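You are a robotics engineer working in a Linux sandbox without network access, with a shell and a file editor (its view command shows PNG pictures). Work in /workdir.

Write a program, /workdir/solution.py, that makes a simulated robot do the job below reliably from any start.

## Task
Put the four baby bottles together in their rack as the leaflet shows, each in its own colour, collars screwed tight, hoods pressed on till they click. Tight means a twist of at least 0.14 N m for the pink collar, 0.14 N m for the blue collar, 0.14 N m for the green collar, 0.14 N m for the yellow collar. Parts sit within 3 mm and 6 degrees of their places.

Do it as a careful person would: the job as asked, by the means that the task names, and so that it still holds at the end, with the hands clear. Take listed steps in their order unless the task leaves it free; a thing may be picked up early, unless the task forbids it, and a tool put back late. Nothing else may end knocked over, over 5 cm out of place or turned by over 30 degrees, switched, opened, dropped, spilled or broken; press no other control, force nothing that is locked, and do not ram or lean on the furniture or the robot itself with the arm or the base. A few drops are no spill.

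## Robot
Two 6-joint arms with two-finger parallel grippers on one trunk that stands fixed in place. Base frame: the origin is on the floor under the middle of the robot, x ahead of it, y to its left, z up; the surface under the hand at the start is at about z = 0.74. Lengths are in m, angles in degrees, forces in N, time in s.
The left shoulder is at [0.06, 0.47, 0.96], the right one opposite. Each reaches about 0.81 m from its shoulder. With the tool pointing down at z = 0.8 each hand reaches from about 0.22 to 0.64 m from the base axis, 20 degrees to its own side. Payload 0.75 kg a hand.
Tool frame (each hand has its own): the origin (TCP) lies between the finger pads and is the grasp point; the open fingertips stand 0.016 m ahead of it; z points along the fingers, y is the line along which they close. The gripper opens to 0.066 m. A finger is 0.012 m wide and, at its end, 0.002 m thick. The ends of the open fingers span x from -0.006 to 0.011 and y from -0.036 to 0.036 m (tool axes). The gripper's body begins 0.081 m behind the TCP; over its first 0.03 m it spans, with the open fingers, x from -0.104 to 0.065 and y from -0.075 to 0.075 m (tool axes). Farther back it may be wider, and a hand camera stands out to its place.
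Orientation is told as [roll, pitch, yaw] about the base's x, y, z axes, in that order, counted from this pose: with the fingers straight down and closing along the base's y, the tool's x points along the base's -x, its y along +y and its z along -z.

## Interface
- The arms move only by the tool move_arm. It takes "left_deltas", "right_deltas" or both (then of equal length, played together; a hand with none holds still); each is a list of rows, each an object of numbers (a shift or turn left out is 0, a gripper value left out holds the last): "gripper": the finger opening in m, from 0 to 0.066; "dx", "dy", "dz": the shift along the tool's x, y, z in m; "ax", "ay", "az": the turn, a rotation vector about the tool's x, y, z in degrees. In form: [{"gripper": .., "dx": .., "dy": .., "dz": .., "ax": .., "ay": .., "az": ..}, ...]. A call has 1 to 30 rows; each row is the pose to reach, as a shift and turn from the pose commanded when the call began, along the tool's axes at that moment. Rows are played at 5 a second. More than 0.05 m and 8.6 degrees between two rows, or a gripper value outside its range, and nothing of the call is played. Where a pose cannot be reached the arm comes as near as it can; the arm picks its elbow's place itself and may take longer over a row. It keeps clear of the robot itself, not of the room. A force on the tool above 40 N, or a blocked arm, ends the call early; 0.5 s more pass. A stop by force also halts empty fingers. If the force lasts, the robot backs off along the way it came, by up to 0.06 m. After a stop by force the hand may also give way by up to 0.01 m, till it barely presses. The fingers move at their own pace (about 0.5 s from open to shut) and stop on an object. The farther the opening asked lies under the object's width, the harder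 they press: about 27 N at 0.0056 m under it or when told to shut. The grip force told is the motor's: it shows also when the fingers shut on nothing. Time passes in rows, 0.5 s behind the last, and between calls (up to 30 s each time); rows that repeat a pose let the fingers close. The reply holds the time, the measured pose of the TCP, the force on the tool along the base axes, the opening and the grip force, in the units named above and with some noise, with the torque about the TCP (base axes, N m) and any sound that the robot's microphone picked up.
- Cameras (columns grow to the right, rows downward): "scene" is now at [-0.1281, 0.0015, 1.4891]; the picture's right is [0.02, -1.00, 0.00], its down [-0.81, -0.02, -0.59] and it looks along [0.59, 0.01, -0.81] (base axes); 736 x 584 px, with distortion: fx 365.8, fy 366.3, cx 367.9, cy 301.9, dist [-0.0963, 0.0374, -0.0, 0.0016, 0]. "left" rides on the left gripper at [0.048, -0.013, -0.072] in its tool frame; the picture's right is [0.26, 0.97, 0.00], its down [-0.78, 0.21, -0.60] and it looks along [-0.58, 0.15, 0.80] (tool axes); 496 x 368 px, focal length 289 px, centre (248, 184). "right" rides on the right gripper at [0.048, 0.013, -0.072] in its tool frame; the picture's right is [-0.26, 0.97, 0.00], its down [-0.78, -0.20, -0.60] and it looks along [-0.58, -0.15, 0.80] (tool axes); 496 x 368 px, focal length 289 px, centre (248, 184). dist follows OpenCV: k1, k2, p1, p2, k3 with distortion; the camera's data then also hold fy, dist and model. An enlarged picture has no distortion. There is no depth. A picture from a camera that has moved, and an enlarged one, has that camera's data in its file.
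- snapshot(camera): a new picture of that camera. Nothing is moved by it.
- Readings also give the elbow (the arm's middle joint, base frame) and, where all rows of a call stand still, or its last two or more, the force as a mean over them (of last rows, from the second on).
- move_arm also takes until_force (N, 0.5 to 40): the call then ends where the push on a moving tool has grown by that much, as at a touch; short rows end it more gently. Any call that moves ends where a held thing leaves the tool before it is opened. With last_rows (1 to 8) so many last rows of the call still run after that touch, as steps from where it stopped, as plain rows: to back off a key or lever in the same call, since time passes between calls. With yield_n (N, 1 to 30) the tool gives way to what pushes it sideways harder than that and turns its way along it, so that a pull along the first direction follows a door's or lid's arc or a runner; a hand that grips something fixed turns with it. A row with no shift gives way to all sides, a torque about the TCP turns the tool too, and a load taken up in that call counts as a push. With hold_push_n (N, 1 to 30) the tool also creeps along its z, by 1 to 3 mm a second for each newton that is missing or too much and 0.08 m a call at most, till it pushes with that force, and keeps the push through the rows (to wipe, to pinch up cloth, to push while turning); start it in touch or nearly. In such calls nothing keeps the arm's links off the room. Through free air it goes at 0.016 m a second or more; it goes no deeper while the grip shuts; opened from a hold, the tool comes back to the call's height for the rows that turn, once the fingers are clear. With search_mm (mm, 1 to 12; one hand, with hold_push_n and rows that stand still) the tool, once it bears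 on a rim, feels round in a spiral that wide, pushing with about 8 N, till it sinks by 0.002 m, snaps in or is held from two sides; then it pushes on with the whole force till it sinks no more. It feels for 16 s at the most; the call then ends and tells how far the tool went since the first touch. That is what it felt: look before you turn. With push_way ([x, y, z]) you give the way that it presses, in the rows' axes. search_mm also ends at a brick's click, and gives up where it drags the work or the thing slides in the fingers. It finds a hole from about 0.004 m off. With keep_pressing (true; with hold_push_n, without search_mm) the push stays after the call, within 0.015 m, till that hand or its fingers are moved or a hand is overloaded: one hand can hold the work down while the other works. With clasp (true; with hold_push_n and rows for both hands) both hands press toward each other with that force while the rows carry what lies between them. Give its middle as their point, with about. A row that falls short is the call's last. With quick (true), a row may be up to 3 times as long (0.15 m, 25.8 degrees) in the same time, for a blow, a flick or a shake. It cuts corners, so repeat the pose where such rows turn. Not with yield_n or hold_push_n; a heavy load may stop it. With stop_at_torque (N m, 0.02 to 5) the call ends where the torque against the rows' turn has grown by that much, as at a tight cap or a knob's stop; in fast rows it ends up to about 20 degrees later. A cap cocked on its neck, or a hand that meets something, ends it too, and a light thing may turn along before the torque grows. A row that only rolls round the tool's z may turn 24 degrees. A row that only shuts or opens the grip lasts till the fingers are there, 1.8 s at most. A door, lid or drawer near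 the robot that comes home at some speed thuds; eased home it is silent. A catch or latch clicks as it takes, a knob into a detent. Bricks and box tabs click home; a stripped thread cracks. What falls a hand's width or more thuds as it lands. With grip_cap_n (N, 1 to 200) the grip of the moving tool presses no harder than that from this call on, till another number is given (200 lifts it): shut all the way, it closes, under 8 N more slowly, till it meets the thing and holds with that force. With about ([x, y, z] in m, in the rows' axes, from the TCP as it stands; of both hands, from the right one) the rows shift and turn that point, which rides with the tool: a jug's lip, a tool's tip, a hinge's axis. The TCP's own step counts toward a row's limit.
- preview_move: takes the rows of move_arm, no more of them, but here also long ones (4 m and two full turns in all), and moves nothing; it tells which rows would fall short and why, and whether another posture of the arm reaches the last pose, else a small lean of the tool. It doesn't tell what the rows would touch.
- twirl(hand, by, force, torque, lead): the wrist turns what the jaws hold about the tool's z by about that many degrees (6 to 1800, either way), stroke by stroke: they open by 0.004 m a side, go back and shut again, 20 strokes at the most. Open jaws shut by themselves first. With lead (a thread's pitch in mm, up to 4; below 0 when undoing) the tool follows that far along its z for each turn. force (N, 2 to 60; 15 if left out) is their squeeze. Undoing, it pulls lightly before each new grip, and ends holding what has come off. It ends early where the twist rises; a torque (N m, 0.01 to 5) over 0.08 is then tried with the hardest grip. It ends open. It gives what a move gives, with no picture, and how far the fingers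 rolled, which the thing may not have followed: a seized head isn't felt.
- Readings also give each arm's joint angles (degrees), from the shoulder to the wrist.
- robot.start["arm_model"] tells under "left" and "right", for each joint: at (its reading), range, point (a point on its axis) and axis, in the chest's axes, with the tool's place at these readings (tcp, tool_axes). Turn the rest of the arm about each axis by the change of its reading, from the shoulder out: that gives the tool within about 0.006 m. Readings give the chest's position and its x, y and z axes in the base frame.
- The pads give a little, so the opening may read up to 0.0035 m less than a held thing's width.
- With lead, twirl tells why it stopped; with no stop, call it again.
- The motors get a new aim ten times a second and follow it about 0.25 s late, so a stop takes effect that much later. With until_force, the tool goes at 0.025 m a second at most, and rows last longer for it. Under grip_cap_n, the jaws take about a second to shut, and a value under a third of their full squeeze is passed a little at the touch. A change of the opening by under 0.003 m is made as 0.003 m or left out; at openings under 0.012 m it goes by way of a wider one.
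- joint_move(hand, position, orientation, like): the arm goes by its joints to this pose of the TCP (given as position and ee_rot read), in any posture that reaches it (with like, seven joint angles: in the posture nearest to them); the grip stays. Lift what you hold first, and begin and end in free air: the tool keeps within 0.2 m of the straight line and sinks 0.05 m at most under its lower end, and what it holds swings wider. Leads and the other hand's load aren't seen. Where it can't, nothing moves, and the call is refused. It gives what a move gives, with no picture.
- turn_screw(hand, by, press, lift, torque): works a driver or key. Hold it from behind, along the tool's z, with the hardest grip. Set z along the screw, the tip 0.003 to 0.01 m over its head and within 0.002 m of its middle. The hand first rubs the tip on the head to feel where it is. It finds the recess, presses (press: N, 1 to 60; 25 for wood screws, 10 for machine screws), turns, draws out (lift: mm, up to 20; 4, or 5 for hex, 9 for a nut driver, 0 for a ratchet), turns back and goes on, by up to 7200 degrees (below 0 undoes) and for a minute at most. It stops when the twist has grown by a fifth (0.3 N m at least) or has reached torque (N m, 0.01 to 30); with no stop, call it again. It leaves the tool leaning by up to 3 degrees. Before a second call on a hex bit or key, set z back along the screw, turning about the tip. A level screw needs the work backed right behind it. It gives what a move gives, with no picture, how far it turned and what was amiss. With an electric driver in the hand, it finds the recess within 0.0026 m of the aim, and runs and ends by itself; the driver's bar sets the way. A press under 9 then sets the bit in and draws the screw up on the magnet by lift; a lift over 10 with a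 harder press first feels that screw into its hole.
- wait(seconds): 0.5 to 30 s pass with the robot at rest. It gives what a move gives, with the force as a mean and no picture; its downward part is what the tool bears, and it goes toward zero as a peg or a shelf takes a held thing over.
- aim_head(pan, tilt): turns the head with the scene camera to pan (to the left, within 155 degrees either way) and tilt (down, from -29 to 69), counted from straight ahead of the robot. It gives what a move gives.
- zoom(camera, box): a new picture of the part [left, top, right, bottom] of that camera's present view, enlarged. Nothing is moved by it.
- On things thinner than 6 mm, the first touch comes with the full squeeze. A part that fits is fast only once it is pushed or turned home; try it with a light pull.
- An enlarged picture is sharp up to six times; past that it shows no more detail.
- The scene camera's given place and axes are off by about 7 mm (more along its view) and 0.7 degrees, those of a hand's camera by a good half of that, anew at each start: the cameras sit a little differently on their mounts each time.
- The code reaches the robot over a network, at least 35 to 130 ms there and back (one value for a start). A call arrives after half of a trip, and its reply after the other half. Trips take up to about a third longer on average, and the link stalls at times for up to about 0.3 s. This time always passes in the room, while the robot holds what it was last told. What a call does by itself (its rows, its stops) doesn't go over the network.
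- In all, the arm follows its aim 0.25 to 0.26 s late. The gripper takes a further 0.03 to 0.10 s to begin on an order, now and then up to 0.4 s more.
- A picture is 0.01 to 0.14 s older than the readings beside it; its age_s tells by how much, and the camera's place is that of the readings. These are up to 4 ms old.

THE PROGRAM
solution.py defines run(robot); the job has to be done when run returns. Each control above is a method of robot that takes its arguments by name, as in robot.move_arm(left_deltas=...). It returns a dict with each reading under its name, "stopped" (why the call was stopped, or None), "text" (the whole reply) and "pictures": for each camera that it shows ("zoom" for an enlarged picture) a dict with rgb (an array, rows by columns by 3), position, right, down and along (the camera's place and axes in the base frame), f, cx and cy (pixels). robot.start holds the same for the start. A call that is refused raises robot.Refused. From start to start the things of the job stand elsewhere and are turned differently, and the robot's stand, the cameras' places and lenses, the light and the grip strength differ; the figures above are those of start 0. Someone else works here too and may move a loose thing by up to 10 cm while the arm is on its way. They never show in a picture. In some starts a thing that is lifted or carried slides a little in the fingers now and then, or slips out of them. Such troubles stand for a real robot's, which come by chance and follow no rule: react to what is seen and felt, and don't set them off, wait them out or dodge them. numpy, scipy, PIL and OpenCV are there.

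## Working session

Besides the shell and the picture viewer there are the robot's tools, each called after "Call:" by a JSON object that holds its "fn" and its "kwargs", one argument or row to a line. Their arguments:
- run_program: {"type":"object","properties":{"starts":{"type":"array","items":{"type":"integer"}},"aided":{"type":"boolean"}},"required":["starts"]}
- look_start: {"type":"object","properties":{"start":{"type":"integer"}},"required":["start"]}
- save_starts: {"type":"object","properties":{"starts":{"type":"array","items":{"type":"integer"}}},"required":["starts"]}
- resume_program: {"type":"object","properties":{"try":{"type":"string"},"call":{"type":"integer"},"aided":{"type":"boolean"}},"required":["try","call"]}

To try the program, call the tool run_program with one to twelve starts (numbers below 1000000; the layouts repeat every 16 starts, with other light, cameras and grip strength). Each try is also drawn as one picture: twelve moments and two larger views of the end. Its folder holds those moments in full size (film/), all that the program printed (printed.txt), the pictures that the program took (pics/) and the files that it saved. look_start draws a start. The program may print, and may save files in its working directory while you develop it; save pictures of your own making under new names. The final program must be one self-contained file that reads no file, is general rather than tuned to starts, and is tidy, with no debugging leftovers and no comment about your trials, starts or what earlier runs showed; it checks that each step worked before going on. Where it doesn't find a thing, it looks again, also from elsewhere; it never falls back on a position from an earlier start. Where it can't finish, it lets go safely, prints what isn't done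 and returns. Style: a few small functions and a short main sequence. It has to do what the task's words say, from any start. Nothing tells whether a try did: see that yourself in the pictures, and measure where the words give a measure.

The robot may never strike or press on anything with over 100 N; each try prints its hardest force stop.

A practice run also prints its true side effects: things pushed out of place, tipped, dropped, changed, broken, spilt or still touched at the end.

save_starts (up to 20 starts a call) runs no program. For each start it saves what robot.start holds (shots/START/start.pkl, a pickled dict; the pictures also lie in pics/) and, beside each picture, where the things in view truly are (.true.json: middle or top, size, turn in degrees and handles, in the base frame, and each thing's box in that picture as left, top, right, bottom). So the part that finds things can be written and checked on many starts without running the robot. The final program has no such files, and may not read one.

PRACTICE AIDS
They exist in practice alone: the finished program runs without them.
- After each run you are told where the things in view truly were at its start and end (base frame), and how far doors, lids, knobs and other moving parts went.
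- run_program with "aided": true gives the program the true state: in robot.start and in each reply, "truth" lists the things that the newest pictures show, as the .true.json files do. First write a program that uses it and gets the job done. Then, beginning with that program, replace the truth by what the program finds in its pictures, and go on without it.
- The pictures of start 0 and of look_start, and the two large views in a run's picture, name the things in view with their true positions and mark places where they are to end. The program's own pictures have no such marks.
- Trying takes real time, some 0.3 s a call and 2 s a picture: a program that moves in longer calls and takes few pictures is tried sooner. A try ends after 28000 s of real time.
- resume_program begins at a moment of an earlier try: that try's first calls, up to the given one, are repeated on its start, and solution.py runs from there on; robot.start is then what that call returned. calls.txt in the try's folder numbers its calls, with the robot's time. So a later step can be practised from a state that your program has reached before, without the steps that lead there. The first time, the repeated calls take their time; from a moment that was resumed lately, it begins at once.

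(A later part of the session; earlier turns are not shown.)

```bash
cd /workdir && sed -n 345,600p runs/021_start17/log.txt | cut -c1-150
```

```text
897s c643  slid  [-0.1 -0.8 1.7] 0.0447 [0.2 -0.2 21.3] 
900s c645  turn  0 12 [-0.2 -0.1 2.0] -0.06 [-0.6 -2.1 16.5] 0.0442 12 
902s c646  turn  8 12 [-0.3 0.1 1.9] -0.02 [-0.3 0.1 17.9] 0.0442 12 
905s c647  turn  16 12 [-0.1 0.0 1.8] -0.04 [-7.0 -7.9 15.3] 0.0442 12 
907s c648  turn  24 12 [-1.0 -0.8 2.2] -0.07 [2.2 4.4 5.5] 0.0442 12 
909s c649  turn  32 12 [-1.0 -0.5 2.0] -0.05 [1.6 2.9 6.4] 0.0442 12 
911s c650  turn  40 12 [-0.6 -0.6 1.9] 0.03 [3.2 3.1 7.2] 0.0442 12 
914s c653  stroke  240 4.7 0 
929s c661  ledge  [-0.3 -1.3 2.2] 0.0447 [-3.0 -3.2 2.8] 
930s c662  slid  [-0.1 -1.2 1.7] 0.0447 [3.0 4.7 23.2] 
934s c664  turn  0 12 [-0.4 -1.6 1.8] -0.07 [-1.0 -0.1 15.1] 0.0442 12 
936s c665  turn  8 12 [-0.4 -1.5 2.0] -0.07 [-2.4 -5.2 16.8] 0.0442 12 
938s c666  turn  16 12 [-0.1 -0.2 2.1] -0.07 [-4.4 -5.6 16.8] 0.0442 12 
941s c667  turn  24 12 [-1.7 -1.0 2.0] -0.06 [5.4 7.4 9.8] 0.0442 12 
943s c668  turn  32 12 [-1.8 -1.0 1.9] -0.05 [4.8 8.3 10.0] 0.0442 12 
945s c669  turn  40 12 [-1.2 -0.8 2.2] -0.04 [3.7 4.7 6.8] 0.0442 12 
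948s c672  stroke  480 2.3 0 
962s c679  ledge  [-2.5 -0.4 2.5] 0.0447 [5.4 7.9 0.5] 
963s c680  slid  [-1.4 -0.7 1.9] 0.0447 [0.8 0.8 20.7] 
966s c682  turn  0 27 [-1.4 -0.5 1.5] -0.05 [-4.1 -4.8 26.2] 0.0442 27 
970s c683  turn  8 27 [-0.887 -0.501 1.243] -0.23 [0.6 0.7 28.4] 0.0442 27 
972s c684  turn  16 27 [-0.518 -0.545 1.150] -0.24 [1.4 2.8 31.3] 0.0442 27 
974s c685  turn  24 27 [-0.5 -2.5 1.3] -0.2 [7.3 8.3 22.4] 0.0442 27 
978s c686  turn  32 27 [-0.5 -2.6 1.4] -0.19 [2.2 2.8 18.5] 0.0442 27 
980s c687  turn  40 27 [-1.3 -2.7 1.3] -0.17 [4.2 3.5 22.8] 0.0442 27 
983s c690  stroke  720 1.2 0.13 
1002s c698  ledge  [2.0 1.1 7.9] 0.0356 [4.8 6.3 -1.5] 
1005s c701  ledge  [-1.0 -0.9 -2.8] 0.0517 [-2.5 -3.7 1.0] 
1012s c704  ledge  [1.2 1.3 7.7] 0.0356 [0.9 1.8 -1.5] 
1017s c709  ledge  [0.096 -0.688 -0.768] 0.0512 [-5.5 -6.5 -0.2] 
Trouble: the fingers do not find the collar's step.
1028s c717  refine  rcrtrcrt [-1.036 -1.076 -0.033 -0.403 -0.003 -0.000 -0.000] 
1028s c717 #173 survey  6 of 6 4 
== collar t=1028 call 717 cpu 90
1034s c719  refine  rrtrcrt [-0.318 0.380 -0.007 -0.091 -0.140 -0.139 0.034] 
1034s c719 #174 locate yellow collar 0.75 [0.139 -0.240 0.026] 
1036s c720  strokes yellow collar right 0 240 
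1043s c724  ledge  [-0.784 -0.095 0.622] 0.0507 [1.7 0.7 3.1] 
1053s c730  ledge  [2.0 2.1 7.8] 0.0354 [1.1 0.3 -3.5] 
1056s c733  ledge  [-0.387 -0.290 0.224] 0.0507 [1.6 2.6 3.7] 
1062s c736  ledge  [-0.0 -0.1 8.9] 0.0286 [-0.400 -0.200 -1.000] 
Trouble: the fingers do not find the collar's step.
1072s c744  refine  rcrtrcrt [0.479 -0.206 -0.071 0.021 -0.006 0.001 -0.000] 
1072s c744 #177 survey  6 of 6 4 
== collar t=1072 call 744 cpu 93
1078s c746  refine  rrtrcrt [-0.605 0.413 0.229 0.009 -0.315 -0.154 0.064] 
1078s c746 #178 locate yellow collar 0.84 [0.278 -0.135 0.171] 
1080s c747  strokes yellow collar right 0 240 
1088s c751  ledge  [-1.4 -0.2 1.8] 0.0439 [0.6 0.2 1.7] 
1090s c752  slid  [-0.681 0.238 0.681] 0.0439 [2.2 4.2 22.6] 
   ! move_arm [] stopped in row 5 (right hand): the torque grew by the amount asked; the commanded pose is now the measured one
   ? stopped in row 5 (right hand): the torque grew by the amount asked; the commanded pose is now the measured one
1094s c754  turn  0 27 [-1.4 -1.5 0.9] 0.11 [0.5 0.3 6.8] 0.0437 0 
1096s c757  stroke  40 0.9 0.25 
== collar t=1096 call 757 cpu 94
1102s c759 #179 examine blue collar (0 0.744 0.71 0.95) [-2.0 1.1 1.2]  | T d=[0.038 0.832 0.746] tilt 0
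1102s c759  plan blue collar right 0.5 10 0.0528 10 
1106s c763 #180 last blue collar 0.79 [-0.149 -0.013 0.072] 0.0655  | T d=[-0.111 0.819 0.818] tilt 0
1108s c765  at  [-0.302 -0.611 -0.071] [0.5 0.9 2.5] 
1110s c766  shut  0.0523 
1111s c768 #181 hold blue collar 0.98 [-0.6 -0.1 1.5] 0.98 [-1.2 -0.1 2.1] [0.077 0.399 -0.000] 0.0523  | T d=[-1.0 0.6 2.2] tilt 0
1115s c770 #182 hold blue collar 0.95 [-0.406 -0.010 0.573] 0.94 [-0.730 0.004 0.903] [0.017 0.459 -0.000] 0.0523  | T d=[-1.6 0.7 1.4] tilt 2
1115s c770  refine  tr [1.3 -0.1 0.0 1.0 -0.2 -0.1 0.1] 
1115s c770 #183 locate teat 0.79 [0.432 -0.345 0.156]  | T d=[-0.609 0.842 0.503] tilt 0
1120s c774  above  [-0.1 -0.5 56.1] 
1125s c778 #184 down blue collar [0.5 0.7 3.3] [-4.9 -6.1 10.0]  | T d=[-2.2 0.5 1.3] tilt 8
1129s c783 #185 seat blue collar 0.86 0.98 [0.1 0.7 3.3] 11.7  | T d=[-0.472 0.570 0.303] tilt 13
1132s c785 #186 seat blue collar 0.86 0.96 [-0.2 0.2 2.4] 4.6  | T d=[-0.852 0.094 -0.526] tilt 13
1132s c785  refine  rc [0.365 -0.551 0.650 -0.033 -0.110 0.086 -0.014] 
== collar t=1132 call 785 cpu 96
1136s c787  refine  rrcrt [-0.458 0.928 0.106 -0.392 -0.268 0.021 -0.003] 
1136s c787 #187 locate blue collar 0.76 [0.711 0.289 0.455]  | T d=[-0.3 0.2 -2.4] tilt 13
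1137s c788  strokes blue collar right 5 160 
1151s c795  ledge  [0.6 1.9 7.3] 0.0382 [0.6 0.9 3.6] 
1156s c799  ledge  [0.444 0.535 -0.590] 0.0502 [-6.6 -5.6 2.2] 
1163s c805  ledge  [-1.257 -0.990 -0.782] 0.0499 [-7.5 -7.7 1.4] 
1166s c808  ledge  [0.1 -0.5 5.2] 0.0481 [-0.400 -0.100 -0.200] 
1168s c809  slid  [-0.8 -1.5 -0.8] 0.0491 [5.6 3.8 20.8] 
1171s c811  turn  0 12 [-2.8 -2.6 -0.1] -0.06 [6.5 6.8 11.6] 0.0486 12 
1174s c812  turn  8 12 [-3.1 -1.7 0.3] -0.05 [6.2 5.0 10.5] 0.0486 12 
1176s c813  turn  16 12 [-3.3 1.9 0.8] -0.08 [-0.8 0.6 15.2] 0.0486 12 
1178s c814  turn  24 12 [-2.6 1.9 1.1] -0.1 [-6.4 -5.9 13.7] 0.0486 12 
1182s c817  stroke  160 4.8 0 
1193s c824  ledge  [0.5 1.9 6.3] 0.0528 [-8.7 -9.0 -1.2] 
1201s c827  ledge  [1.8 0.3 12.7] 0.0356 [6.8 7.0 1.0] 
1207s c833  ledge  [-1.5 0.7 5.1] 0.0528 [-1.9 -2.2 -3.0] 
1212s c838  ledge  [0.2 2.5 7.2] 0.0497 [-2.4 -3.2 1.0] 
Trouble: the fingers do not find the collar's step.
1222s c846  refine  rcrcrcrt [-0.756 -0.866 0.006 -0.446 -0.002 -0.001 -0.000] 
1222s c846 #190 survey  5 of 5 2 
== collar t=1222 call 846 cpu 99
1228s c848  refine  rrcrt [-0.374 0.625 0.056 0.066 -0.230 -0.212 0.034] 
1228s c848 #191 locate blue collar 0.7 [1.1 1.8 0.7]  | T d=[-0.6 1.4 -5.0] tilt 20
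1230s c849  strokes blue collar right 5 180 
1244s c856  ledge  [2.9 3.4 10.0] 0.0343 [0.0 1.2 -1.8] 
1250s c862  ledge  [-2.5 -2.4 -7.0] 0.052 [-1.7 -1.6 0.1] 
1257s c868  ledge  [1.1 1.8 6.2] 0.0439 [3.8 3.5 -0.2] 
1258s c869  slid  [-0.2 -1.9 3.1] 0.0442 [0.1 -0.3 24.3] 
1262s c871  turn  0 12 [-0.9 -2.5 3.5] -0.05 [7.4 7.9 12.2] 0.0437 12 
1264s c872  turn  8 12 [-1.3 -2.6 3.5] -0.03 [5.2 5.4 13.5] 0.0437 12 
1266s c873  turn  16 12 [-0.6 -1.7 3.4] -0.04 [-2.7 -3.1 18.5] 0.0437 12 
1268s c874  turn  24 12 [-0.5 -1.4 3.4] -0.14 [-1.1 -2.6 18.9] 0.0437 12 
1270s c875  turn  32 12 [-0.4 -1.3 3.5] -0.07 [-6.9 -8.6 17.4] 0.0437 12 
1273s c878  stroke  180 5.2 0 
1284s c883  ledge  [-0.1 0.5 2.9] 0.0507 [4.0 4.5 5.8] 
1290s c889  ledge  [0.9 1.8 7.9] 0.0437 [11.5 11.0 1.1] 
1292s c890  slid  [-0.8 -0.7 3.4] 0.0439 [-5.7 -5.2 17.8] 
1295s c892  turn  0 27 [-1.1 -1.5 3.4] -0.1 [8.2 7.6 24.6] 0.0437 27 
1298s c893  turn  8 27 [-1.1 -2.1 3.3] -0.1 [5.9 5.1 23.3] 0.0437 27 
1300s c894  turn  16 27 [-0.6 -2.2 3.0] -0.02 [-6.7 -9.6 27.1] 0.0437 27 
1302s c895  turn  24 27 [-0.5 -2.4 2.9] -0.07 [-8.1 -12.0 28.5] 0.0437 27 
1304s c896  turn  32 27 [-0.1 -2.1 3.1] -0.09 [-9.0 -10.9 27.7] 0.0437 27 
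1306s c899  stroke  360 3.1 0.01 
1319s c906  ledge  [0.087 -0.304 0.546] 0.051 [-2.8 -3.0 0.2] 
1324s c912  ledge  [-1.1 -0.4 4.6] 0.0484 [0.3 0.1 -2.4] 
   ! move_arm [] stopped in row 1 (right hand): the held thing left the tool; the commanded pose is now the measured one
1325s c913  slid  [-1.1 -1.0 5.9] 0.0439 [-6.0 -8.1 -1.8] 
1330s c917  stroke  400 6 0.01 
1334s c921  ledge  [-0.311 -0.614 0.246] 0.051 [1.8 2.7 2.1] 
1340s c927  ledge  [-0.8 0.3 3.1] 0.0507 [-2.3 -1.0 0.8] 
1346s c933  ledge  [-1.4 -1.3 3.2] 0.051 [-5.2 -3.9 0.0] 
1352s c936  ledge  [1.0 0.2 10.9] 0.027 [2.4 2.3 0.7] 
Trouble: the fingers do not find the collar's step.
1362s c944  refine  rcrcrcrt [0.148 -0.766 -0.029 -0.387 0.001 -0.001 -0.000] 
1362s c944 #194 survey  5 of 5 3 
== collar t=1362 call 944 cpu 101
1368s c946  refine  rrcrt [-1.099 -0.088 -0.545 0.045 -0.018 -0.398 0.063] 
1368s c946 #195 locate blue collar 0.8 [0.050 -0.398 0.344]  | T d=[0.2 1.9 -1.7] tilt 0
1369s c947  strokes blue collar right 5 160 
1376s c951  ledge  [-0.7 -0.1 3.0] 0.051 [8.4 8.2 -0.1] 
1380s c954  ledge  [-0.7 1.4 6.7] 0.0439 [1.2 2.1 1.8] 
1381s c955  slid  [-0.3 0.8 3.6] 0.0439 [5.3 6.1 24.3] 
   ! move_arm [] stopped in row 6 (right hand): the force on the tool passed its limit at 40 N (the readings are from after the stop); the commanded p
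   ? stops so far: 1, the hardest at 40 N
1384s c957  turn  0 27 [-1.3 0.3 6.5] 0.03 [-7.7 -8.8 -1.0] 0.0437 0 
1387s c960  stroke  40 6.5 0 
1393s c964  ledge  [-0.064 -1.294 0.883] 0.0523 [-4.8 -4.7 0.6] 
1399s c970  ledge  [-0.6 -0.2 5.9] 0.045 [1.7 0.8 1.0] 
1401s c971  slid  [-0.1 0.0 3.3] 0.0452 [4.1 3.6 21.5] 
   ! move_arm [] stopped in row 6 (right hand): the force on the tool passed its limit at 40 N (the readings are from after the stop); the commanded p
1403s c973  turn  0 27 [-1.1 -0.4 6.9] 0.02 [-7.3 -8.8 -1.8] 0.0447 0 
1406s c976  stroke  80 6.9 0 
1415s c983  ledge  [0.9 1.0 7.2] 0.0452 [8.7 7.9 1.0] 
1416s c984  slid  [0.5 -0.3 3.2] 0.0455 [3.4 3.1 21.3] 
   ! move_arm [] stopped in row 6 (right hand): the force on the tool passed its limit at 40 N (the readings are from after the stop); the commanded p
1419s c986  turn  0 27 [-0.9 -0.9 3.9] 0.02 [-7.5 -7.3 0.3] 0.045 0 
1422s c989  stroke  120 3.9 0 
1430s c996  ledge  [-1.8 -1.9 -0.5] 0.0517 [1.8 1.3 4.1] 
1436s c1002  ledge  [-0.7 -0.2 8.1] 0.0434 [-2.2 -2.8 0.2] 
1438s c1003  slid  [0.4 -0.2 2.8] 0.0439 [6.2 4.9 22.6] 
   ! move_arm [] stopped in row 6 (right hand): the force on the tool passed its limit at 40 N (the readings are from after the stop); the commanded p
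1441s c1005  turn  0 27 [-1.3 -1.0 3.2] 0.02 [-7.0 -7.3 -1.9] 0.0437 0 
1444s c1008  stroke  160 3.2 0 
1451s c1014  ledge  [0.455 -0.348 -0.725] 0.0512 [8.1 5.0 8.3] 
1458s c1020  ledge  [-0.1 -0.7 2.9] 0.0507 [-5.8 -7.0 -0.3] 
1463s c1024  ledge  [-0.4 0.4 6.3] 0.0437 [-9.3 -9.8 0.3] 
1465s c1025  slid  [0.1 0.0 2.8] 0.0439 [5.6 7.5 23.6] 
   ! move_arm [] stopped in row 6 (right hand): the force on the tool passed its limit at 40 N (the readings are from after the stop); the commanded p
1467s c1027  turn  0 27 [-1.8 -0.6 3.5] 0.06 [-7.4 -7.2 -2.1] 0.0437 0 
1470s c1030  stroke  200 3.5 0 
1476s c1035  ledge  [0.3 0.7 3.3] 0.0476 [-1.1 -0.2 1.6] 
1478s c1036  slid  [-2.5 1.3 2.0] 0.0476 [-0.7 -0.5 20.7] 
   ! move_arm [] stopped in row 6 (right hand): the force on the tool passed its limit at 40 N (the readings are from after the stop); the commanded p
1481s c1038  turn  0 27 [-3.9 1.9 2.2] 0.04 [-2.4 -3.0 4.4] 0.0471 0 
1484s c1041  stroke  240 2.2 0 
1492s c1047  ledge  [-0.1 -0.1 4.0] 0.0452 [11.2 9.9 0.1] 
1494s c1048  slid  [0.7 0.1 2.2] 0.0455 [-1.1 -1.2 19.1] 
   ! move_arm [] stopped in row 7 (right hand): the force on the tool passed its limit at 40 N (the readings are from after the stop); the commanded p
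1497s c1050  turn  0 27 [-0.7 -0.9 5.5] 0.02 [-8.7 -8.6 1.1] 0.0447 0 
1500s c1053  stroke  280 5.5 0 
1508s c1059  ledge  [-0.6 0.8 2.8] 0.0452 [8.8 11.1 0.2] 
1509s c1060  slid  [0.3 0.1 2.0] 0.0455 [-1.4 -0.5 18.8] 
   ! move_arm [] stopped in row 5 (right hand): the force on the tool passed its limit at 40 N (the readings are from after the stop); the commanded p
1512s c1062  turn  0 27 [-1.2 -0.2 2.2] 0.03 [-5.1 -5.0 -0.1] 0.045 0 
1515s c1065  stroke  320 2.3 0 
1521s c1069  ledge  [-0.2 0.1 2.3] 0.0442 [2.2 2.0 2.4] 
1522s c1070  slid  [0.3 0.0 1.7] 0.0442 [3.1 3.0 19.0] 
   ! move_arm [] stopped in row 5 (right hand): the force on the tool passed its limit at 40 N (the readings are from after the stop); the commanded p
1526s c1072  turn  0 27 [-1.2 -0.3 2.3] 0.03 [-5.3 -6.4 -1.5] 0.0437 0 
1529s c1075  stroke  360 2.3 0 
1538s c1082  ledge  [-0.5 -1.9 4.2] 0.045 [-1.7 -1.0 0.4] 
1539s c1083  slid  [0.9 -1.0 1.7] 0.045 [1.7 1.3 15.6] 
   ! move_arm [] stopped in row 6 (right hand): the force on the tool passed its limit at 40 N (the readings are from after the stop); the commanded p
1543s c1085  turn  0 27 [-0.4 -1.3 4.3] 0.01 [-8.1 -8.1 0.1] 0.0442 0 
1546s c1088  stroke  400 4.3 0 
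1553s c1094  ledge  [-1.4 1.0 5.8] 0.045 [3.5 4.5 -0.3] 
1555s c1095  slid  [0.1 0.4 1.6] 0.0455 [5.0 5.9 22.0] 
   ! move_arm [] stopped in row 5 (right hand): the force on the tool passed its limit at 40 N (the readings are from after the stop); the commanded p
1559s c1097  turn  0 27 [-0.9 -0.7 2.2] 0.01 [-3.7 -3.3 1.1] 0.045 0 
1562s c1100  stroke  440 2.2 0 
1570s c1107  ledge  [-1.2 -0.6 2.0] 0.0476 [2.6 2.8 3.5] 
1572s c1108  slid  [-0.161 -0.582 1.279] 0.0476 [-1.7 -2.5 17.4] 
   ! move_arm [] stopped in row 5 (right hand): the force on the tool passed its limit at 40 N (the readings are from after the stop); the commanded p
1575s c1110  turn  0 27 [-1.5 -1.6 2.4] 0.01 [-6.9 -6.8 -0.2] 0.0471 0 
1578s c1113  stroke  480 2.4 0 
1586s c1120  ledge  [0.4 1.5 1.9] 0.0452 [6.7 5.6 8.8] 
1588s c1121  slid  [0.5 0.6 1.6] 0.0452 [6.4 6.4 21.8] 
   ! move_arm [] stopped in row 5 (right hand): the torque grew by the amount asked; the commanded pose is now the measured one
1591s c1123  turn  0 27 [-1.1 -0.9 1.8] 0.08 [-4.0 -4.8 -0.1] 0.0447 0 
1594s c1126  stroke  520 1.9 0.25 
== collar t=1594 call 1126 cpu 103
1599s c1128 #196 examine pink collar (0 0.743 0.70 0.78) [-1.5 1.1 0.5]  | T d=[0.403 -0.264 -0.029] tilt 0
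1599s c1128  plan pink collar right 3.9 25 0.0528 25 
1603s c1132 #197 last pink collar 0.63 [-1.4 -0.5 1.6] 0.0658  | T d=[-0.9 -0.7 1.6] tilt 0
1605s c1134  at  [0.638 0.044 0.589] [-3.2 -0.9 2.0] 
1607s c1135  shut  0.0523 
1609s c1137 #198 hold pink collar 0.93 [-0.735 -0.198 0.627] 0.94 [-1.257 -0.175 0.993] [0.068 0.642 -0.000] 0.0523  | T d=[-0.8 -0.3 1.9] tilt 0
1614s c1139 #199 hold pink collar 0.95 [-0.693 -0.003 0.476] 0.96 [-1.103 0.035 0.737] [0.204 0.584 -0.000] 0.0523  | T d=[-1.118 0.392 1.062] tilt 1
1614s c1139  refine  t [0.054 0.531 0.210 0.144 0.061 -0.065 0.031] 
1614s c1139 #200 locate teat 0.72 [0.138 0.238 0.287]  | T d=[-0.101 1.100 0.797] tilt 0
1619s c1144  above  [-0.2 -0.7 58.1] 
1624s c1148 #201 down pink collar [0.501 0.180 -0.337] [0.6 1.9 8.2]  | T d=[-0.652 0.269 -0.127] tilt 0
1628s c1153 #202 seat pink collar 0.92 1.02 [0.481 -0.044 0.438] 0.1  | T d=[-0.623 0.060 0.648] tilt 0
1628s c1153  refine  crc [0.308 0.534 -0.061 -0.241 0.076 -0.337 -0.026] 
== hood t=1628 call 1153 cpu 105
1638s c1156  refine  rcrrc [-0.4 -0.5 0.1 1.3 0.2 -0.5 0.1] 
1638s c1156 #203 locate pink collar 0.78 [1.231 0.312 0.054]  | T d=[-0.847 1.267 0.199] tilt 0
1640s c1157  strokes pink collar left 0 240 
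1651s c1164  ledge  [0.6 -2.3 6.8] 0.0299 [3.4 -4.4 3.2] 
1656s c1168  ledge  [0.1 1.5 1.7] 0.0445 [1.7 -0.1 0.0] 
1657s c1169  slid  [0.113 0.904 0.475] 0.0445 [3.0 -2.4 18.3] 
1661s c1171  turn  0 12 [0.534 0.089 0.898] -0.02 [-6.3 7.7 12.7] 0.0437 12 
1663s c1172  turn  8 12 [0.413 0.290 0.686] -0.06 [-2.2 4.8 12.9] 0.0437 12 
1665s c1173  turn  16 12 [0.435 -0.401 0.612] -0.04 [4.6 -6.0 19.5] 0.0437 12 
1667s c1174  turn  24 12 [-0.920 0.017 0.925] -0.06 [9.1 -10.1 10.4] 0.0437 12 
1670s c1175  turn  32 12 [-1.5 0.3 0.9] -0.03 [-0.2 0.7 6.1] 0.0437 12 
1672s c1176  turn  40 12 [-1.216 0.802 0.927] -0.02 [1.3 -1.9 7.4] 0.0437 12 
1675s c1179  stroke  240 3.8 0 
1690s c1187  ledge  [1.1 -0.9 4.6] 0.0439 [10.8 -11.8 -0.3] 
1691s c1188  slid  [0.110 -0.842 0.431] 0.0439 [0.1 0.3 18.0] 
1694s c1190  turn  0 12 [0.107 -0.473 0.710] -0.04 [-9.7 9.6 13.1] 0.0437 12 
1697s c1191  turn  8 12 [0.275 -0.537 0.554] -0.01 [-0.3 1.0 16.0] 0.0437 12 
1699s c1192  turn  16 12 [0.737 -0.467 0.883] -0.06 [-4.4 5.8 12.8] 0.0437 12 
1701s c1193  turn  24 12 [0.172 0.062 0.886] -0.08 [7.7 -7.7 10.0] 0.0437 12 
1703s c1194  turn  32 12 [-0.174 0.405 0.872] -0.07 [7.4 -8.4 11.1] 0.0437 12 
1706s c1195  turn  40 12 [-0.477 0.496 0.976] -0.03 [8.0 -9.9 9.8] 0.0437 12 
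1708s c1198  stroke  480 1.2 0 
1722s c1205  ledge  [-1.069 0.126 0.551] 0.051 [-6.3 7.5 0.8] 
1727s c1208  ledge  [2.3 0.4 13.7] 0.026 [-1.000 1.200 0.000] 
1734s c1214  ledge  [0.4 1.1 2.0] 0.0439 [0.800 -0.900 0.200] 
1735s c1215  slid  [-0.376 0.626 0.732] 0.0439 [-3.5 4.9 16.0] 
1738s c1217  turn  0 27 [-0.153 0.607 0.478] -0.09 [-7.2 7.4 22.3] 0.0437 27 
1742s c1218  turn  8 27 [-0.070 0.022 -0.114] -0.28 [10.8 -11.3 35.6] 0.0437 27 
1745s c1221  stroke  560 -0.1 0.19 
== hood t=1745 call 1221 cpu 106
1749s c1225  refine  rcrcrcrc [1.8 0.4 -0.1 -0.6 0.0 0.0 0.0] 
1749s c1225 #206 survey  4 of 4 3 
== hood t=1749 call 1225 cpu 108
1756s c1227 #207 examine yellow hood (0 0.743 0.84 1.00) [-0.404 0.523 0.412] 
1756s c1227  plan yellow hood left 0.5 15 0.05 15 
1759s c1231 #208 last yellow hood 0.9 [-0.272 0.274 0.145] 0.0655 
1762s c1233  at  [0.082 0.259 -0.406] [1.6 -0.5 2.3] 
1764s c1234  shut  0.0502 
1765s c1236 #209 hold yellow hood 0.94 [-0.255 0.118 0.731] 0.95 [-0.211 0.083 1.070] [0.1 -1.7 0.0] 0.0502 
1769s c1238 #210 hold yellow hood 0.81 [-0.320 -0.014 0.258] 0.83 [-0.501 -0.119 0.628] [-0.108 -0.741 0.000] 0.0502 
1769s c1238  refine  rcrc [0.482 0.453 -0.427 -0.344 -0.071 0.086 0.014] 
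```

```bash
cd /workdir && for s in 21 25 27; do echo == $s; grep "ledge\|slid\|stroke\|turn  [0-9]* \(27\|31\)" runs/021_start$s/log.txt | cut -d' ' -f4- | cut -c1-90 | awk '{printf "%s\n",$0}' ; done | head -260
```

```text
== 21
strokes yellow collar right 0 240 
ledge  [0.5 -0.8 2.8] 0.0453 [5.9 8.4 0.3] 
slid  [0.2 -0.6 2.0] 0.0454 [6.0 6.2 21.4] 
stroke  240 4.8 0 
ledge  [1.0 -0.1 1.6] 0.0508 [1.7 1.0 1.6] 
ledge  [0.3 0.7 5.4] 0.0437 [6.8 8.4 0.5] 
slid  [0.8 -0.3 1.8] 0.0439 [0.1 -0.1 18.0] 
stroke  480 2.4 0 
ledge  [0.5 0.6 6.7] 0.0438 [0.300 -0.400 -0.600] 
slid  [0.9 -0.3 2.0] 0.0439 [6.4 6.1 22.5] 
turn  0 27 [0.1 -0.8 1.3] -0.04 [-3.5 -3.6 26.3] 0.0435 27 
turn  8 27 [0.1 -1.9 1.1] -0.26 [-6.4 -6.9 27.1] 0.0433 27 
stroke  560 1.1 0.17 
strokes blue collar right 15 80 
ledge  [-1.7 1.5 4.6] 0.0453 [-6.7 -4.8 -0.2] 
slid  [-0.863 0.273 0.534] 0.0454 [9.4 7.8 19.3] 
stroke  80 5.7 0 
ledge  [-0.780 -0.982 -0.991] 0.0507 [-0.100 0.600 0.700] 
ledge  [-1.2 -1.7 -0.8] 0.0507 [4.6 4.8 -0.3] 
ledge  [-1.2 -1.8 3.2] 0.0438 [-0.800 -0.400 0.600] 
slid  [0.396 -1.235 0.592] 0.0439 [-6.1 -5.7 14.2] 
stroke  160 4.5 0 
ledge  [0.689 0.169 0.997] 0.0451 [8.5 6.7 9.4] 
slid  [-0.221 -0.679 0.847] 0.0451 [8.3 6.4 19.1] 
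stroke  240 3.5 0 
ledge  [-0.2 1.4 9.2] 0.0253 [-7.8 -5.7 -0.3] 
ledge  [0.3 0.5 3.7] 0.045 [8.3 5.8 -0.4] 
slid  [0.584 -1.065 0.632] 0.0453 [9.0 7.7 19.9] 
stroke  320 2.5 0 
ledge  [-1.202 -0.180 -0.271] 0.0507 [6.1 5.7 0.0] 
ledge  [0.9 0.8 3.5] 0.0439 [6.3 4.5 3.2] 
slid  [0.319 -0.856 0.995] 0.0439 [-4.0 -4.3 15.5] 
stroke  400 1.9 0 
ledge  [-0.6 -0.2 3.4] 0.0451 [11.2 9.2 0.3] 
slid  [-0.043 -0.761 0.673] 0.0454 [8.6 6.1 20.8] 
stroke  480 1 0 
ledge  [-0.6 2.1 7.4] 0.029 [-2.7 -2.1 -0.6] 
ledge  [-0.559 -0.093 -0.296] 0.0508 [-0.8 -2.1 0.2] 
ledge  [-0.3 -0.9 5.0] 0.0435 [3.8 2.7 0.3] 
slid  [-0.403 -0.767 0.848] 0.0439 [1.4 0.5 16.7] 
turn  0 27 [-3.5 -1.8 0.5] -0.06 [4.2 2.8 19.8] 0.0435 27 
turn  8 27 [-2.2 0.3 -0.3] -0.21 [-6.7 -7.6 24.9] 0.0435 27 
stroke  560 -0.3 0.13 
ledge  [-0.3 3.4 6.9] 0.0334 [8.7 7.5 3.7] 
ledge  [-0.053 -0.078 0.683] 0.0451 [1.5 0.0 3.1] 
slid  [-0.416 -0.588 0.201] 0.0453 [-2.0 -2.4 15.2] 
turn  0 27 [-3.1 -2.5 0.6] -0.17 [10.0 8.7 21.7] 0.0447 27 
turn  8 27 [-1.6 0.9 0.3] 0.06 [3.3 4.6 4.7] 0.0447 0 
stroke  640 0.3 0.22 
strokes green collar left 0 240 
ledge  [0.7 1.2 4.0] 0.0437 [7.2 -9.0 -0.5] 
slid  [0.448 0.875 0.163] 0.0439 [4.4 -4.1 16.8] 
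stroke  240 3.2 0 
ledge  [-0.2 -2.5 6.5] 0.0329 [0.4 -1.4 1.4] 
ledge  [0.8 0.6 4.1] 0.0439 [6.5 -8.3 0.0] 
slid  [0.712 0.961 0.460] 0.0439 [2.7 -3.0 17.7] 
stroke  480 0.4 0 
ledge  [-0.8 1.2 2.5] 0.0439 [6.5 -9.7 -0.2] 
slid  [1.151 0.683 0.109] 0.0439 [2.2 -1.5 20.1] 
turn  0 27 [0.456 0.943 -0.067] -0.11 [-3.2 4.9 24.8] 0.0435 27 
turn  8 27 [-0.101 0.708 -0.381] -0.3 [2.2 -1.7 26.8] 0.0435 27 
stroke  560 -0.4 0.2 
strokes pink collar left 15 80 
ledge  [-1.4 1.3 0.9] 0.0475 [0.100 -0.200 -0.700] 
slid  [-1.289 0.722 -0.380] 0.0475 [2.7 -5.6 18.7] 
stroke  80 4.5 0 
ledge  [-1.6 0.3 0.9] 0.0451 [-2.2 2.3 -0.3] 
slid  [-1.155 0.405 -0.035] 0.0453 [6.4 -8.7 20.2] 
stroke  160 3.9 0 
ledge  [2.1 2.5 4.0] 0.0449 [6.9 -8.5 -0.8] 
slid  [-0.490 0.424 -0.003] 0.0454 [8.4 -8.8 20.5] 
stroke  240 3.2 0 
ledge  [-0.5 0.3 3.5] 0.0438 [-1.3 1.9 0.6] 
slid  [-1.8 0.4 -0.2] 0.0441 [-1.0 2.2 18.1] 
stroke  320 2.1 0 
ledge  [-1.8 -0.5 0.5] 0.0451 [5.7 -9.3 2.4] 
slid  [-1.071 -0.285 -0.056] 0.0453 [2.3 -3.4 18.9] 
stroke  400 1.2 0 
ledge  [-1.5 -0.4 2.4] 0.0449 [1.100 -0.100 1.200] 
slid  [-0.761 -0.610 -0.099] 0.0451 [4.1 -6.0 18.7] 
stroke  480 0.5 0 
ledge  [-1.1 0.9 2.9] 0.0439 [1.5 -1.3 -0.3] 
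slid  [-1.132 -0.079 0.124] 0.0439 [4.8 -6.1 18.4] 
turn  0 27 [-3.0 2.7 0.5] -0.07 [5.2 -5.1 21.2] 0.0433 27 
turn  8 27 [-0.3 2.7 -0.3] -0.2 [-4.7 4.5 25.9] 0.0433 27 
stroke  560 -0.3 0.13 
ledge  [0.2 -1.4 3.6] 0.0438 [-5.3 5.4 -0.1] 
slid  [-2.2 -0.7 -0.5] 0.0439 [-4.4 3.8 16.9] 
turn  0 27 [-3.0 3.0 -0.4] -0.27 [7.4 -7.6 20.6] 0.0435 27 
stroke  600 -0.4 0.19 
== 25
strokes yellow collar right 0 240 
ledge  [1.1 -1.3 2.1] 0.0483 [0.4 0.2 1.3] 
slid  [-0.7 0.1 -1.6] 0.0483 [2.3 1.0 14.5] 
stroke  240 4.2 0 
ledge  [-0.401 -1.247 0.597] 0.0508 [-1.9 -3.1 0.3] 
ledge  [0.9 1.0 6.2] 0.0441 [-0.200 0.200 -0.200] 
slid  [0.9 0.6 2.3] 0.0441 [1.5 1.4 21.9] 
stroke  480 3.3 0 
ledge  [-0.4 0.4 2.6] 0.0441 [0.1 0.5 7.2] 
slid  [-0.0 0.5 2.2] 0.0441 [2.2 4.4 23.7] 
turn  0 27 [-0.8 -0.4 2.1] -0.11 [-2.8 -4.9 26.1] 0.0434 27 
turn  8 27 [-0.9 -1.2 1.4] -0.09 [-1.9 -1.9 27.5] 0.0434 27 
turn  16 27 [-1.4 -1.0 1.2] -0.08 [-3.3 -3.7 27.7] 0.0434 27 
turn  24 27 [-1.8 -1.1 0.8] -0.08 [6.0 10.5 21.0] 0.0434 27 
turn  32 27 [-1.6 -1.1 0.5] -0.08 [4.6 9.8 19.7] 0.0434 27 
turn  40 27 [-1.4 -1.0 -0.1] -0.04 [4.0 6.3 19.3] 0.0434 27 
stroke  720 -0.1 0.02 
ledge  [-0.416 -0.200 0.337] 0.0437 [1.0 0.7 3.8] 
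slid  [-0.133 -0.298 -0.178] 0.0437 [3.1 4.6 22.1] 
turn  0 31 [-1.087 -1.062 -0.871] -0.12 [-2.7 -4.3 27.9] 0.0434 31 
turn  8 31 [-0.4 -1.8 -1.0] -0.27 [-2.4 -3.1 28.3] 0.0434 31 
stroke  800 -1 0.17 
strokes green collar left 0 240 
ledge  [-0.2 -0.3 2.1] 0.0493 [0.9 -0.5 3.9] 
ledge  [0.9 -0.2 5.9] 0.0476 [-0.400 0.500 0.500] 
slid  [-2.4 -1.0 0.4] 0.0479 [1.5 -3.9 16.0] 
stroke  240 5.6 0 
ledge  [0.8 -2.0 4.6] 0.0437 [-1.7 1.7 3.8] 
slid  [-1.2 -0.7 2.9] 0.0437 [0.7 -1.5 21.7] 
stroke  480 3 0 
ledge  [0.5 -2.1 6.2] 0.0437 [0.4 -1.6 0.0] 
slid  [-1.1 -0.5 3.0] 0.0441 [0.0 -1.6 20.7] 
turn  0 27 [-1.5 0.4 2.6] -0.09 [-4.4 4.5 26.9] 0.0434 27 
turn  8 27 [-1.6 1.0 2.1] -0.06 [-4.3 8.8 28.2] 0.0434 27 
turn  16 27 [-0.5 1.7 1.7] -0.06 [-2.3 4.6 28.0] 0.0434 27 
turn  24 27 [-0.7 2.6 1.4] -0.05 [5.4 -8.3 22.6] 0.0434 27 
turn  32 27 [-0.9 2.5 0.8] 0.01 [4.0 -7.7 21.7] 0.0434 27 
turn  40 27 [-0.9 1.7 0.3] 0.04 [4.7 -8.6 21.3] 0.0434 27 
stroke  720 0.3 -0.05 
ledge  [0.4 1.7 0.4] 0.0508 [-1.6 1.2 1.4] 
ledge  [-1.1 1.7 3.9] 0.0437 [2.3 -3.5 -1.0] 
slid  [0.0 1.4 0.5] 0.0441 [1.1 -2.2 19.9] 
turn  0 31 [-0.1 1.7 -0.0] -0.08 [-1.8 6.0 27.8] 0.0434 31 
turn  8 31 [-1.026 1.198 -0.486] -0.22 [-1.1 0.4 28.7] 0.0434 31 
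turn  16 31 [-1.015 0.713 -0.309] -0.29 [-1.3 -0.6 29.0] 0.0434 31 
stroke  840 -0.3 0.19 
strokes blue collar right 0 240 
ledge  [-1.292 0.029 0.672] 0.0444 [2.3 2.6 2.3] 
slid  [-0.797 -0.036 0.275] 0.0444 [3.0 5.7 23.8] 
stroke  240 3.4 0 
ledge  [-1.5 -0.1 0.7] 0.0473 [-0.4 -1.5 1.7] 
slid  [-0.385 -0.644 0.051] 0.0473 [2.4 4.2 22.2] 
stroke  480 0.7 0 
ledge  [0.6 -0.2 2.9] 0.0437 [2.9 3.3 4.1] 
slid  [0.189 -0.290 0.116] 0.0441 [5.1 5.7 22.8] 
turn  0 27 [-0.761 -1.026 -0.195] -0.12 [-2.9 -2.5 24.7] 0.0434 27 
turn  8 27 [-0.301 -1.138 -0.598] -0.29 [-3.1 -3.8 25.8] 0.0434 27 
stroke  560 -0.6 0.19 
strokes pink collar left 0 240 
ledge  [-0.1 0.8 1.8] 0.0451 [1.8 -3.3 0.6] 
slid  [0.727 0.189 0.941] 0.0451 [6.2 -6.9 21.6] 
stroke  240 4 0 
ledge  [1.4 -2.3 8.0] 0.0252 [1.5 -3.3 -0.7] 
ledge  [-1.7 1.2 -1.8] 0.0522 [1.4 -1.9 2.6] 
ledge  [1.2 -1.0 5.6] 0.0451 [-1.5 2.0 -2.6] 
slid  [0.130 0.971 1.095] 0.0451 [-1.1 3.0 20.0] 
stroke  480 1.3 0 
ledge  [0.0 0.9 1.9] 0.0451 [-1.7 4.0 1.1] 
slid  [0.155 0.815 0.790] 0.0451 [1.7 -1.2 20.0] 
turn  0 27 [-0.141 0.833 0.328] -0.06 [-5.1 6.7 24.1] 0.0444 27 
turn  8 27 [0.180 0.392 0.041] -0.24 [-1.6 2.6 29.6] 0.0444 27 
turn  16 27 [0.074 0.356 -0.058] -0.28 [-3.0 4.6 24.1] 0.0444 27 
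stroke  600 -0.1 0.2 
== 27
strokes yellow collar right 0 240 
ledge  [0.5 0.1 2.7] 0.045 [-4.3 -6.6 -0.2] 
slid  [0.940 -0.337 0.818] 0.045 [1.4 2.3 20.7] 
stroke  240 3.9 0 
ledge  [0.1 0.2 3.8] 0.0448 [0.4 0.2 1.9] 
slid  [-0.144 -0.501 1.183] 0.045 [-2.9 -1.8 15.2] 
stroke  480 1.4 0 
ledge  [0.6 1.0 4.5] 0.0446 [-3.4 -5.6 1.3] 
slid  [0.263 0.410 1.081] 0.0448 [5.9 6.5 20.1] 
turn  0 27 [-0.239 -0.577 0.779] -0.06 [-4.0 -6.9 24.7] 0.0443 27 
turn  8 27 [-0.7 -1.5 0.1] -0.27 [-1.9 -3.1 27.4] 0.0443 27 
stroke  560 0.1 0.18 
strokes green collar left 0 240 
ledge  [0.9 -0.4 2.2] 0.0452 [-7.0 7.9 0.3] 
slid  [0.470 -1.173 -0.039] 0.0452 [2.2 -1.4 18.2] 
stroke  240 3 0 
ledge  [-0.6 0.4 4.3] 0.0448 [3.0 -3.7 -0.6] 
slid  [0.001 0.339 0.081] 0.0452 [4.8 -5.5 19.2] 
stroke  480 0.7 0 
ledge  [-0.5 1.0 3.0] 0.045 [-5.0 5.4 -0.1] 
slid  [0.606 0.128 -0.084] 0.0452 [4.9 -4.9 20.4] 
turn  0 27 [0.441 1.247 -0.269] 0 [-5.2 4.8 25.7] 0.0446 27 
turn  8 27 [-0.235 -0.225 -0.595] -0.23 [-2.4 0.5 26.7] 0.0445 27 
turn  16 27 [-0.793 -0.782 -0.600] -0.25 [-4.8 5.1 25.8] 0.0445 27 
turn  24 27 [-1.4 0.9 0.0] -0.26 [1.0 -3.6 17.9] 0.0445 27 
turn  32 27 [-1.031 0.228 -0.596] -0.17 [6.4 -8.1 18.7] 0.0445 27 
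turn  40 27 [-1.8 0.2 -0.7] -0.14 [5.9 -9.1 19.4] 0.0445 27 
stroke  720 -0.7 0.17 
strokes blue collar right 20 80 
ledge  [-2.5 -0.9 -2.8] 0.0522 [0.8 0.9 1.3] 
ledge  [-0.5 -0.9 1.5] 0.045 [-9.7 -8.8 0.0] 
slid  [-0.571 -0.640 0.692] 0.0452 [7.5 5.5 18.7] 
stroke  80 5.3 0 
ledge  [-0.6 0.0 4.2] 0.0439 [-4.4 -2.4 -0.5] 
slid  [0.532 -0.929 0.689] 0.0441 [7.6 5.3 22.4] 
stroke  160 4.3 0 
ledge  [-0.7 -0.3 1.5] 0.0452 [5.2 3.7 0.5] 
slid  [-0.646 -0.505 0.666] 0.0452 [8.2 5.6 20.8] 
stroke  240 3.7 0 
ledge  [-0.026 -0.491 0.753] 0.0507 [2.7 0.3 3.0] 
ledge  [-1.3 0.7 2.8] 0.045 [-9.1 -8.1 -0.7] 
slid  [-0.726 -0.006 0.737] 0.0452 [8.4 7.8 21.1] 
stroke  320 2.6 0 
ledge  [0.9 -1.2 3.5] 0.0439 [0.200 0.300 0.400] 
slid  [-0.063 -1.217 0.619] 0.0441 [2.3 -0.4 18.2] 
stroke  400 1.7 0 
ledge  [1.0 -1.3 -1.6] 0.0509 [-1.3 -2.2 2.4] 
ledge  [-1.0 -0.9 1.7] 0.0443 [-1.200 -0.400 -0.400] 
slid  [-0.131 -0.797 0.724] 0.0445 [5.4 3.2 18.6] 
stroke  480 0.8 0 
ledge  [-0.5 0.5 3.4] 0.0452 [10.8 9.4 0.5] 
slid  [-0.6 -2.0 0.6] 0.0454 [3.3 3.8 18.5] 
turn  0 27 [-2.7 -2.9 0.7] 0.06 [10.0 9.5 22.8] 0.0446 27 
turn  8 27 [-1.6 -1.2 0.5] -0.02 [2.7 2.7 5.6] 0.0446 0 
stroke  560 0.5 0.23 
strokes pink collar left 15 100 
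ledge  [-0.1 -0.4 3.9] 0.0441 [1.2 -2.5 -0.5] 
slid  [-1.8 -0.6 0.2] 0.0441 [3.6 -6.1 18.1] 
stroke  100 4.9 0 
ledge  [-0.9 -0.7 6.9] 0.0264 [4.6 -4.9 -0.3] 
ledge  [2.4 0.2 0.7] 0.0507 [-5.2 4.4 0.0] 
ledge  [2.4 -2.5 8.0] 0.0266 [5.8 -6.0 0.2] 
ledge  [0.644 1.016 1.214] 0.0477 [10.6 -9.4 -1.2] 
slid  [-0.828 0.291 -0.156] 0.0477 [7.5 -7.9 22.4] 
stroke  200 3.7 0 
ledge  [-2.8 2.7 -3.4] 0.0522 [-9.0 8.1 1.0] 
ledge  [-0.7 0.5 7.5] 0.0253 [2.3 -2.2 -0.6] 
ledge  [3.7 -0.5 4.1] 0.0445 [6.2 -6.9 6.6] 
slid  [1.7 -0.1 0.4] 0.0448 [3.6 -1.5 16.5] 
stroke  300 2.5 0 
ledge  [1.1 -1.5 10.0] 0.027 [-2.3 3.1 -0.3] 
ledge  [-1.1 -1.1 1.7] 0.0452 [4.0 -4.3 0.0] 
slid  [-1.243 -0.674 0.398] 0.0452 [-0.9 -2.4 18.7] 
stroke  400 1.3 0 
ledge  [-0.927 -0.760 0.326] 0.0502 [8.6 -7.8 9.0] 
ledge  [-1.284 1.210 -0.363] 0.0507 [1.5 -0.4 1.6] 
ledge  [0.3 0.8 10.7] 0.0255 [-3.6 3.6 -0.4] 
ledge  [-1.1 -0.1 3.4] 0.0439 [-6.4 6.9 1.1] 
slid  [-0.860 -0.475 0.504] 0.0441 [0.8 -0.8 16.2] 
turn  0 27 [-1.8 1.0 0.4] 0.03 [8.7 -7.9 19.1] 0.0433 27 
turn  8 27 [-0.4 1.6 0.1] 0.05 [-6.1 5.4 25.4] 0.0433 27 
turn  16 27 [0.7 1.5 0.3] 0.12 [-9.7 7.3 26.1] 0.0433 27 
stroke  500 0.3 -0.09 
ledge  [0.1 1.3 4.3] 0.0448 [-1.5 2.2 -0.4] 
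slid  [-0.459 -0.777 0.174] 0.0452 [4.0 -6.5 17.3] 
turn  0 27 [-2.6 1.1 0.3] -0.11 [9.4 -10.3 22.3] 0.0445 27 
turn  8 27 [-0.6 1.3 -0.1] -0.11 [-7.1 2.8 25.5] 0.0445 27 
turn  16 27 [0.839 1.226 0.010] -0.07 [-8.4 4.2 23.5] 0.0445 27 
stroke  600 0 0.08 
ledge  [-0.8 -1.1 2.3] 0.0452 [-4.1 4.6 -0.8] 
slid  [-0.832 -0.804 -0.326] 0.0454 [6.6 -8.0 20.4] 
turn  0 27 [-3.4 1.4 0.2] -0.21 [9.9 -9.9 22.3] 0.0446 27 
turn  8 27 [-0.7 2.4 -0.3] -0.13 [-7.8 4.9 26.2] 0.0446 27 
turn  16 27 [0.8 1.4 -0.3] -0.15 [-8.3 4.6 26.0] 0.0446 27 
```

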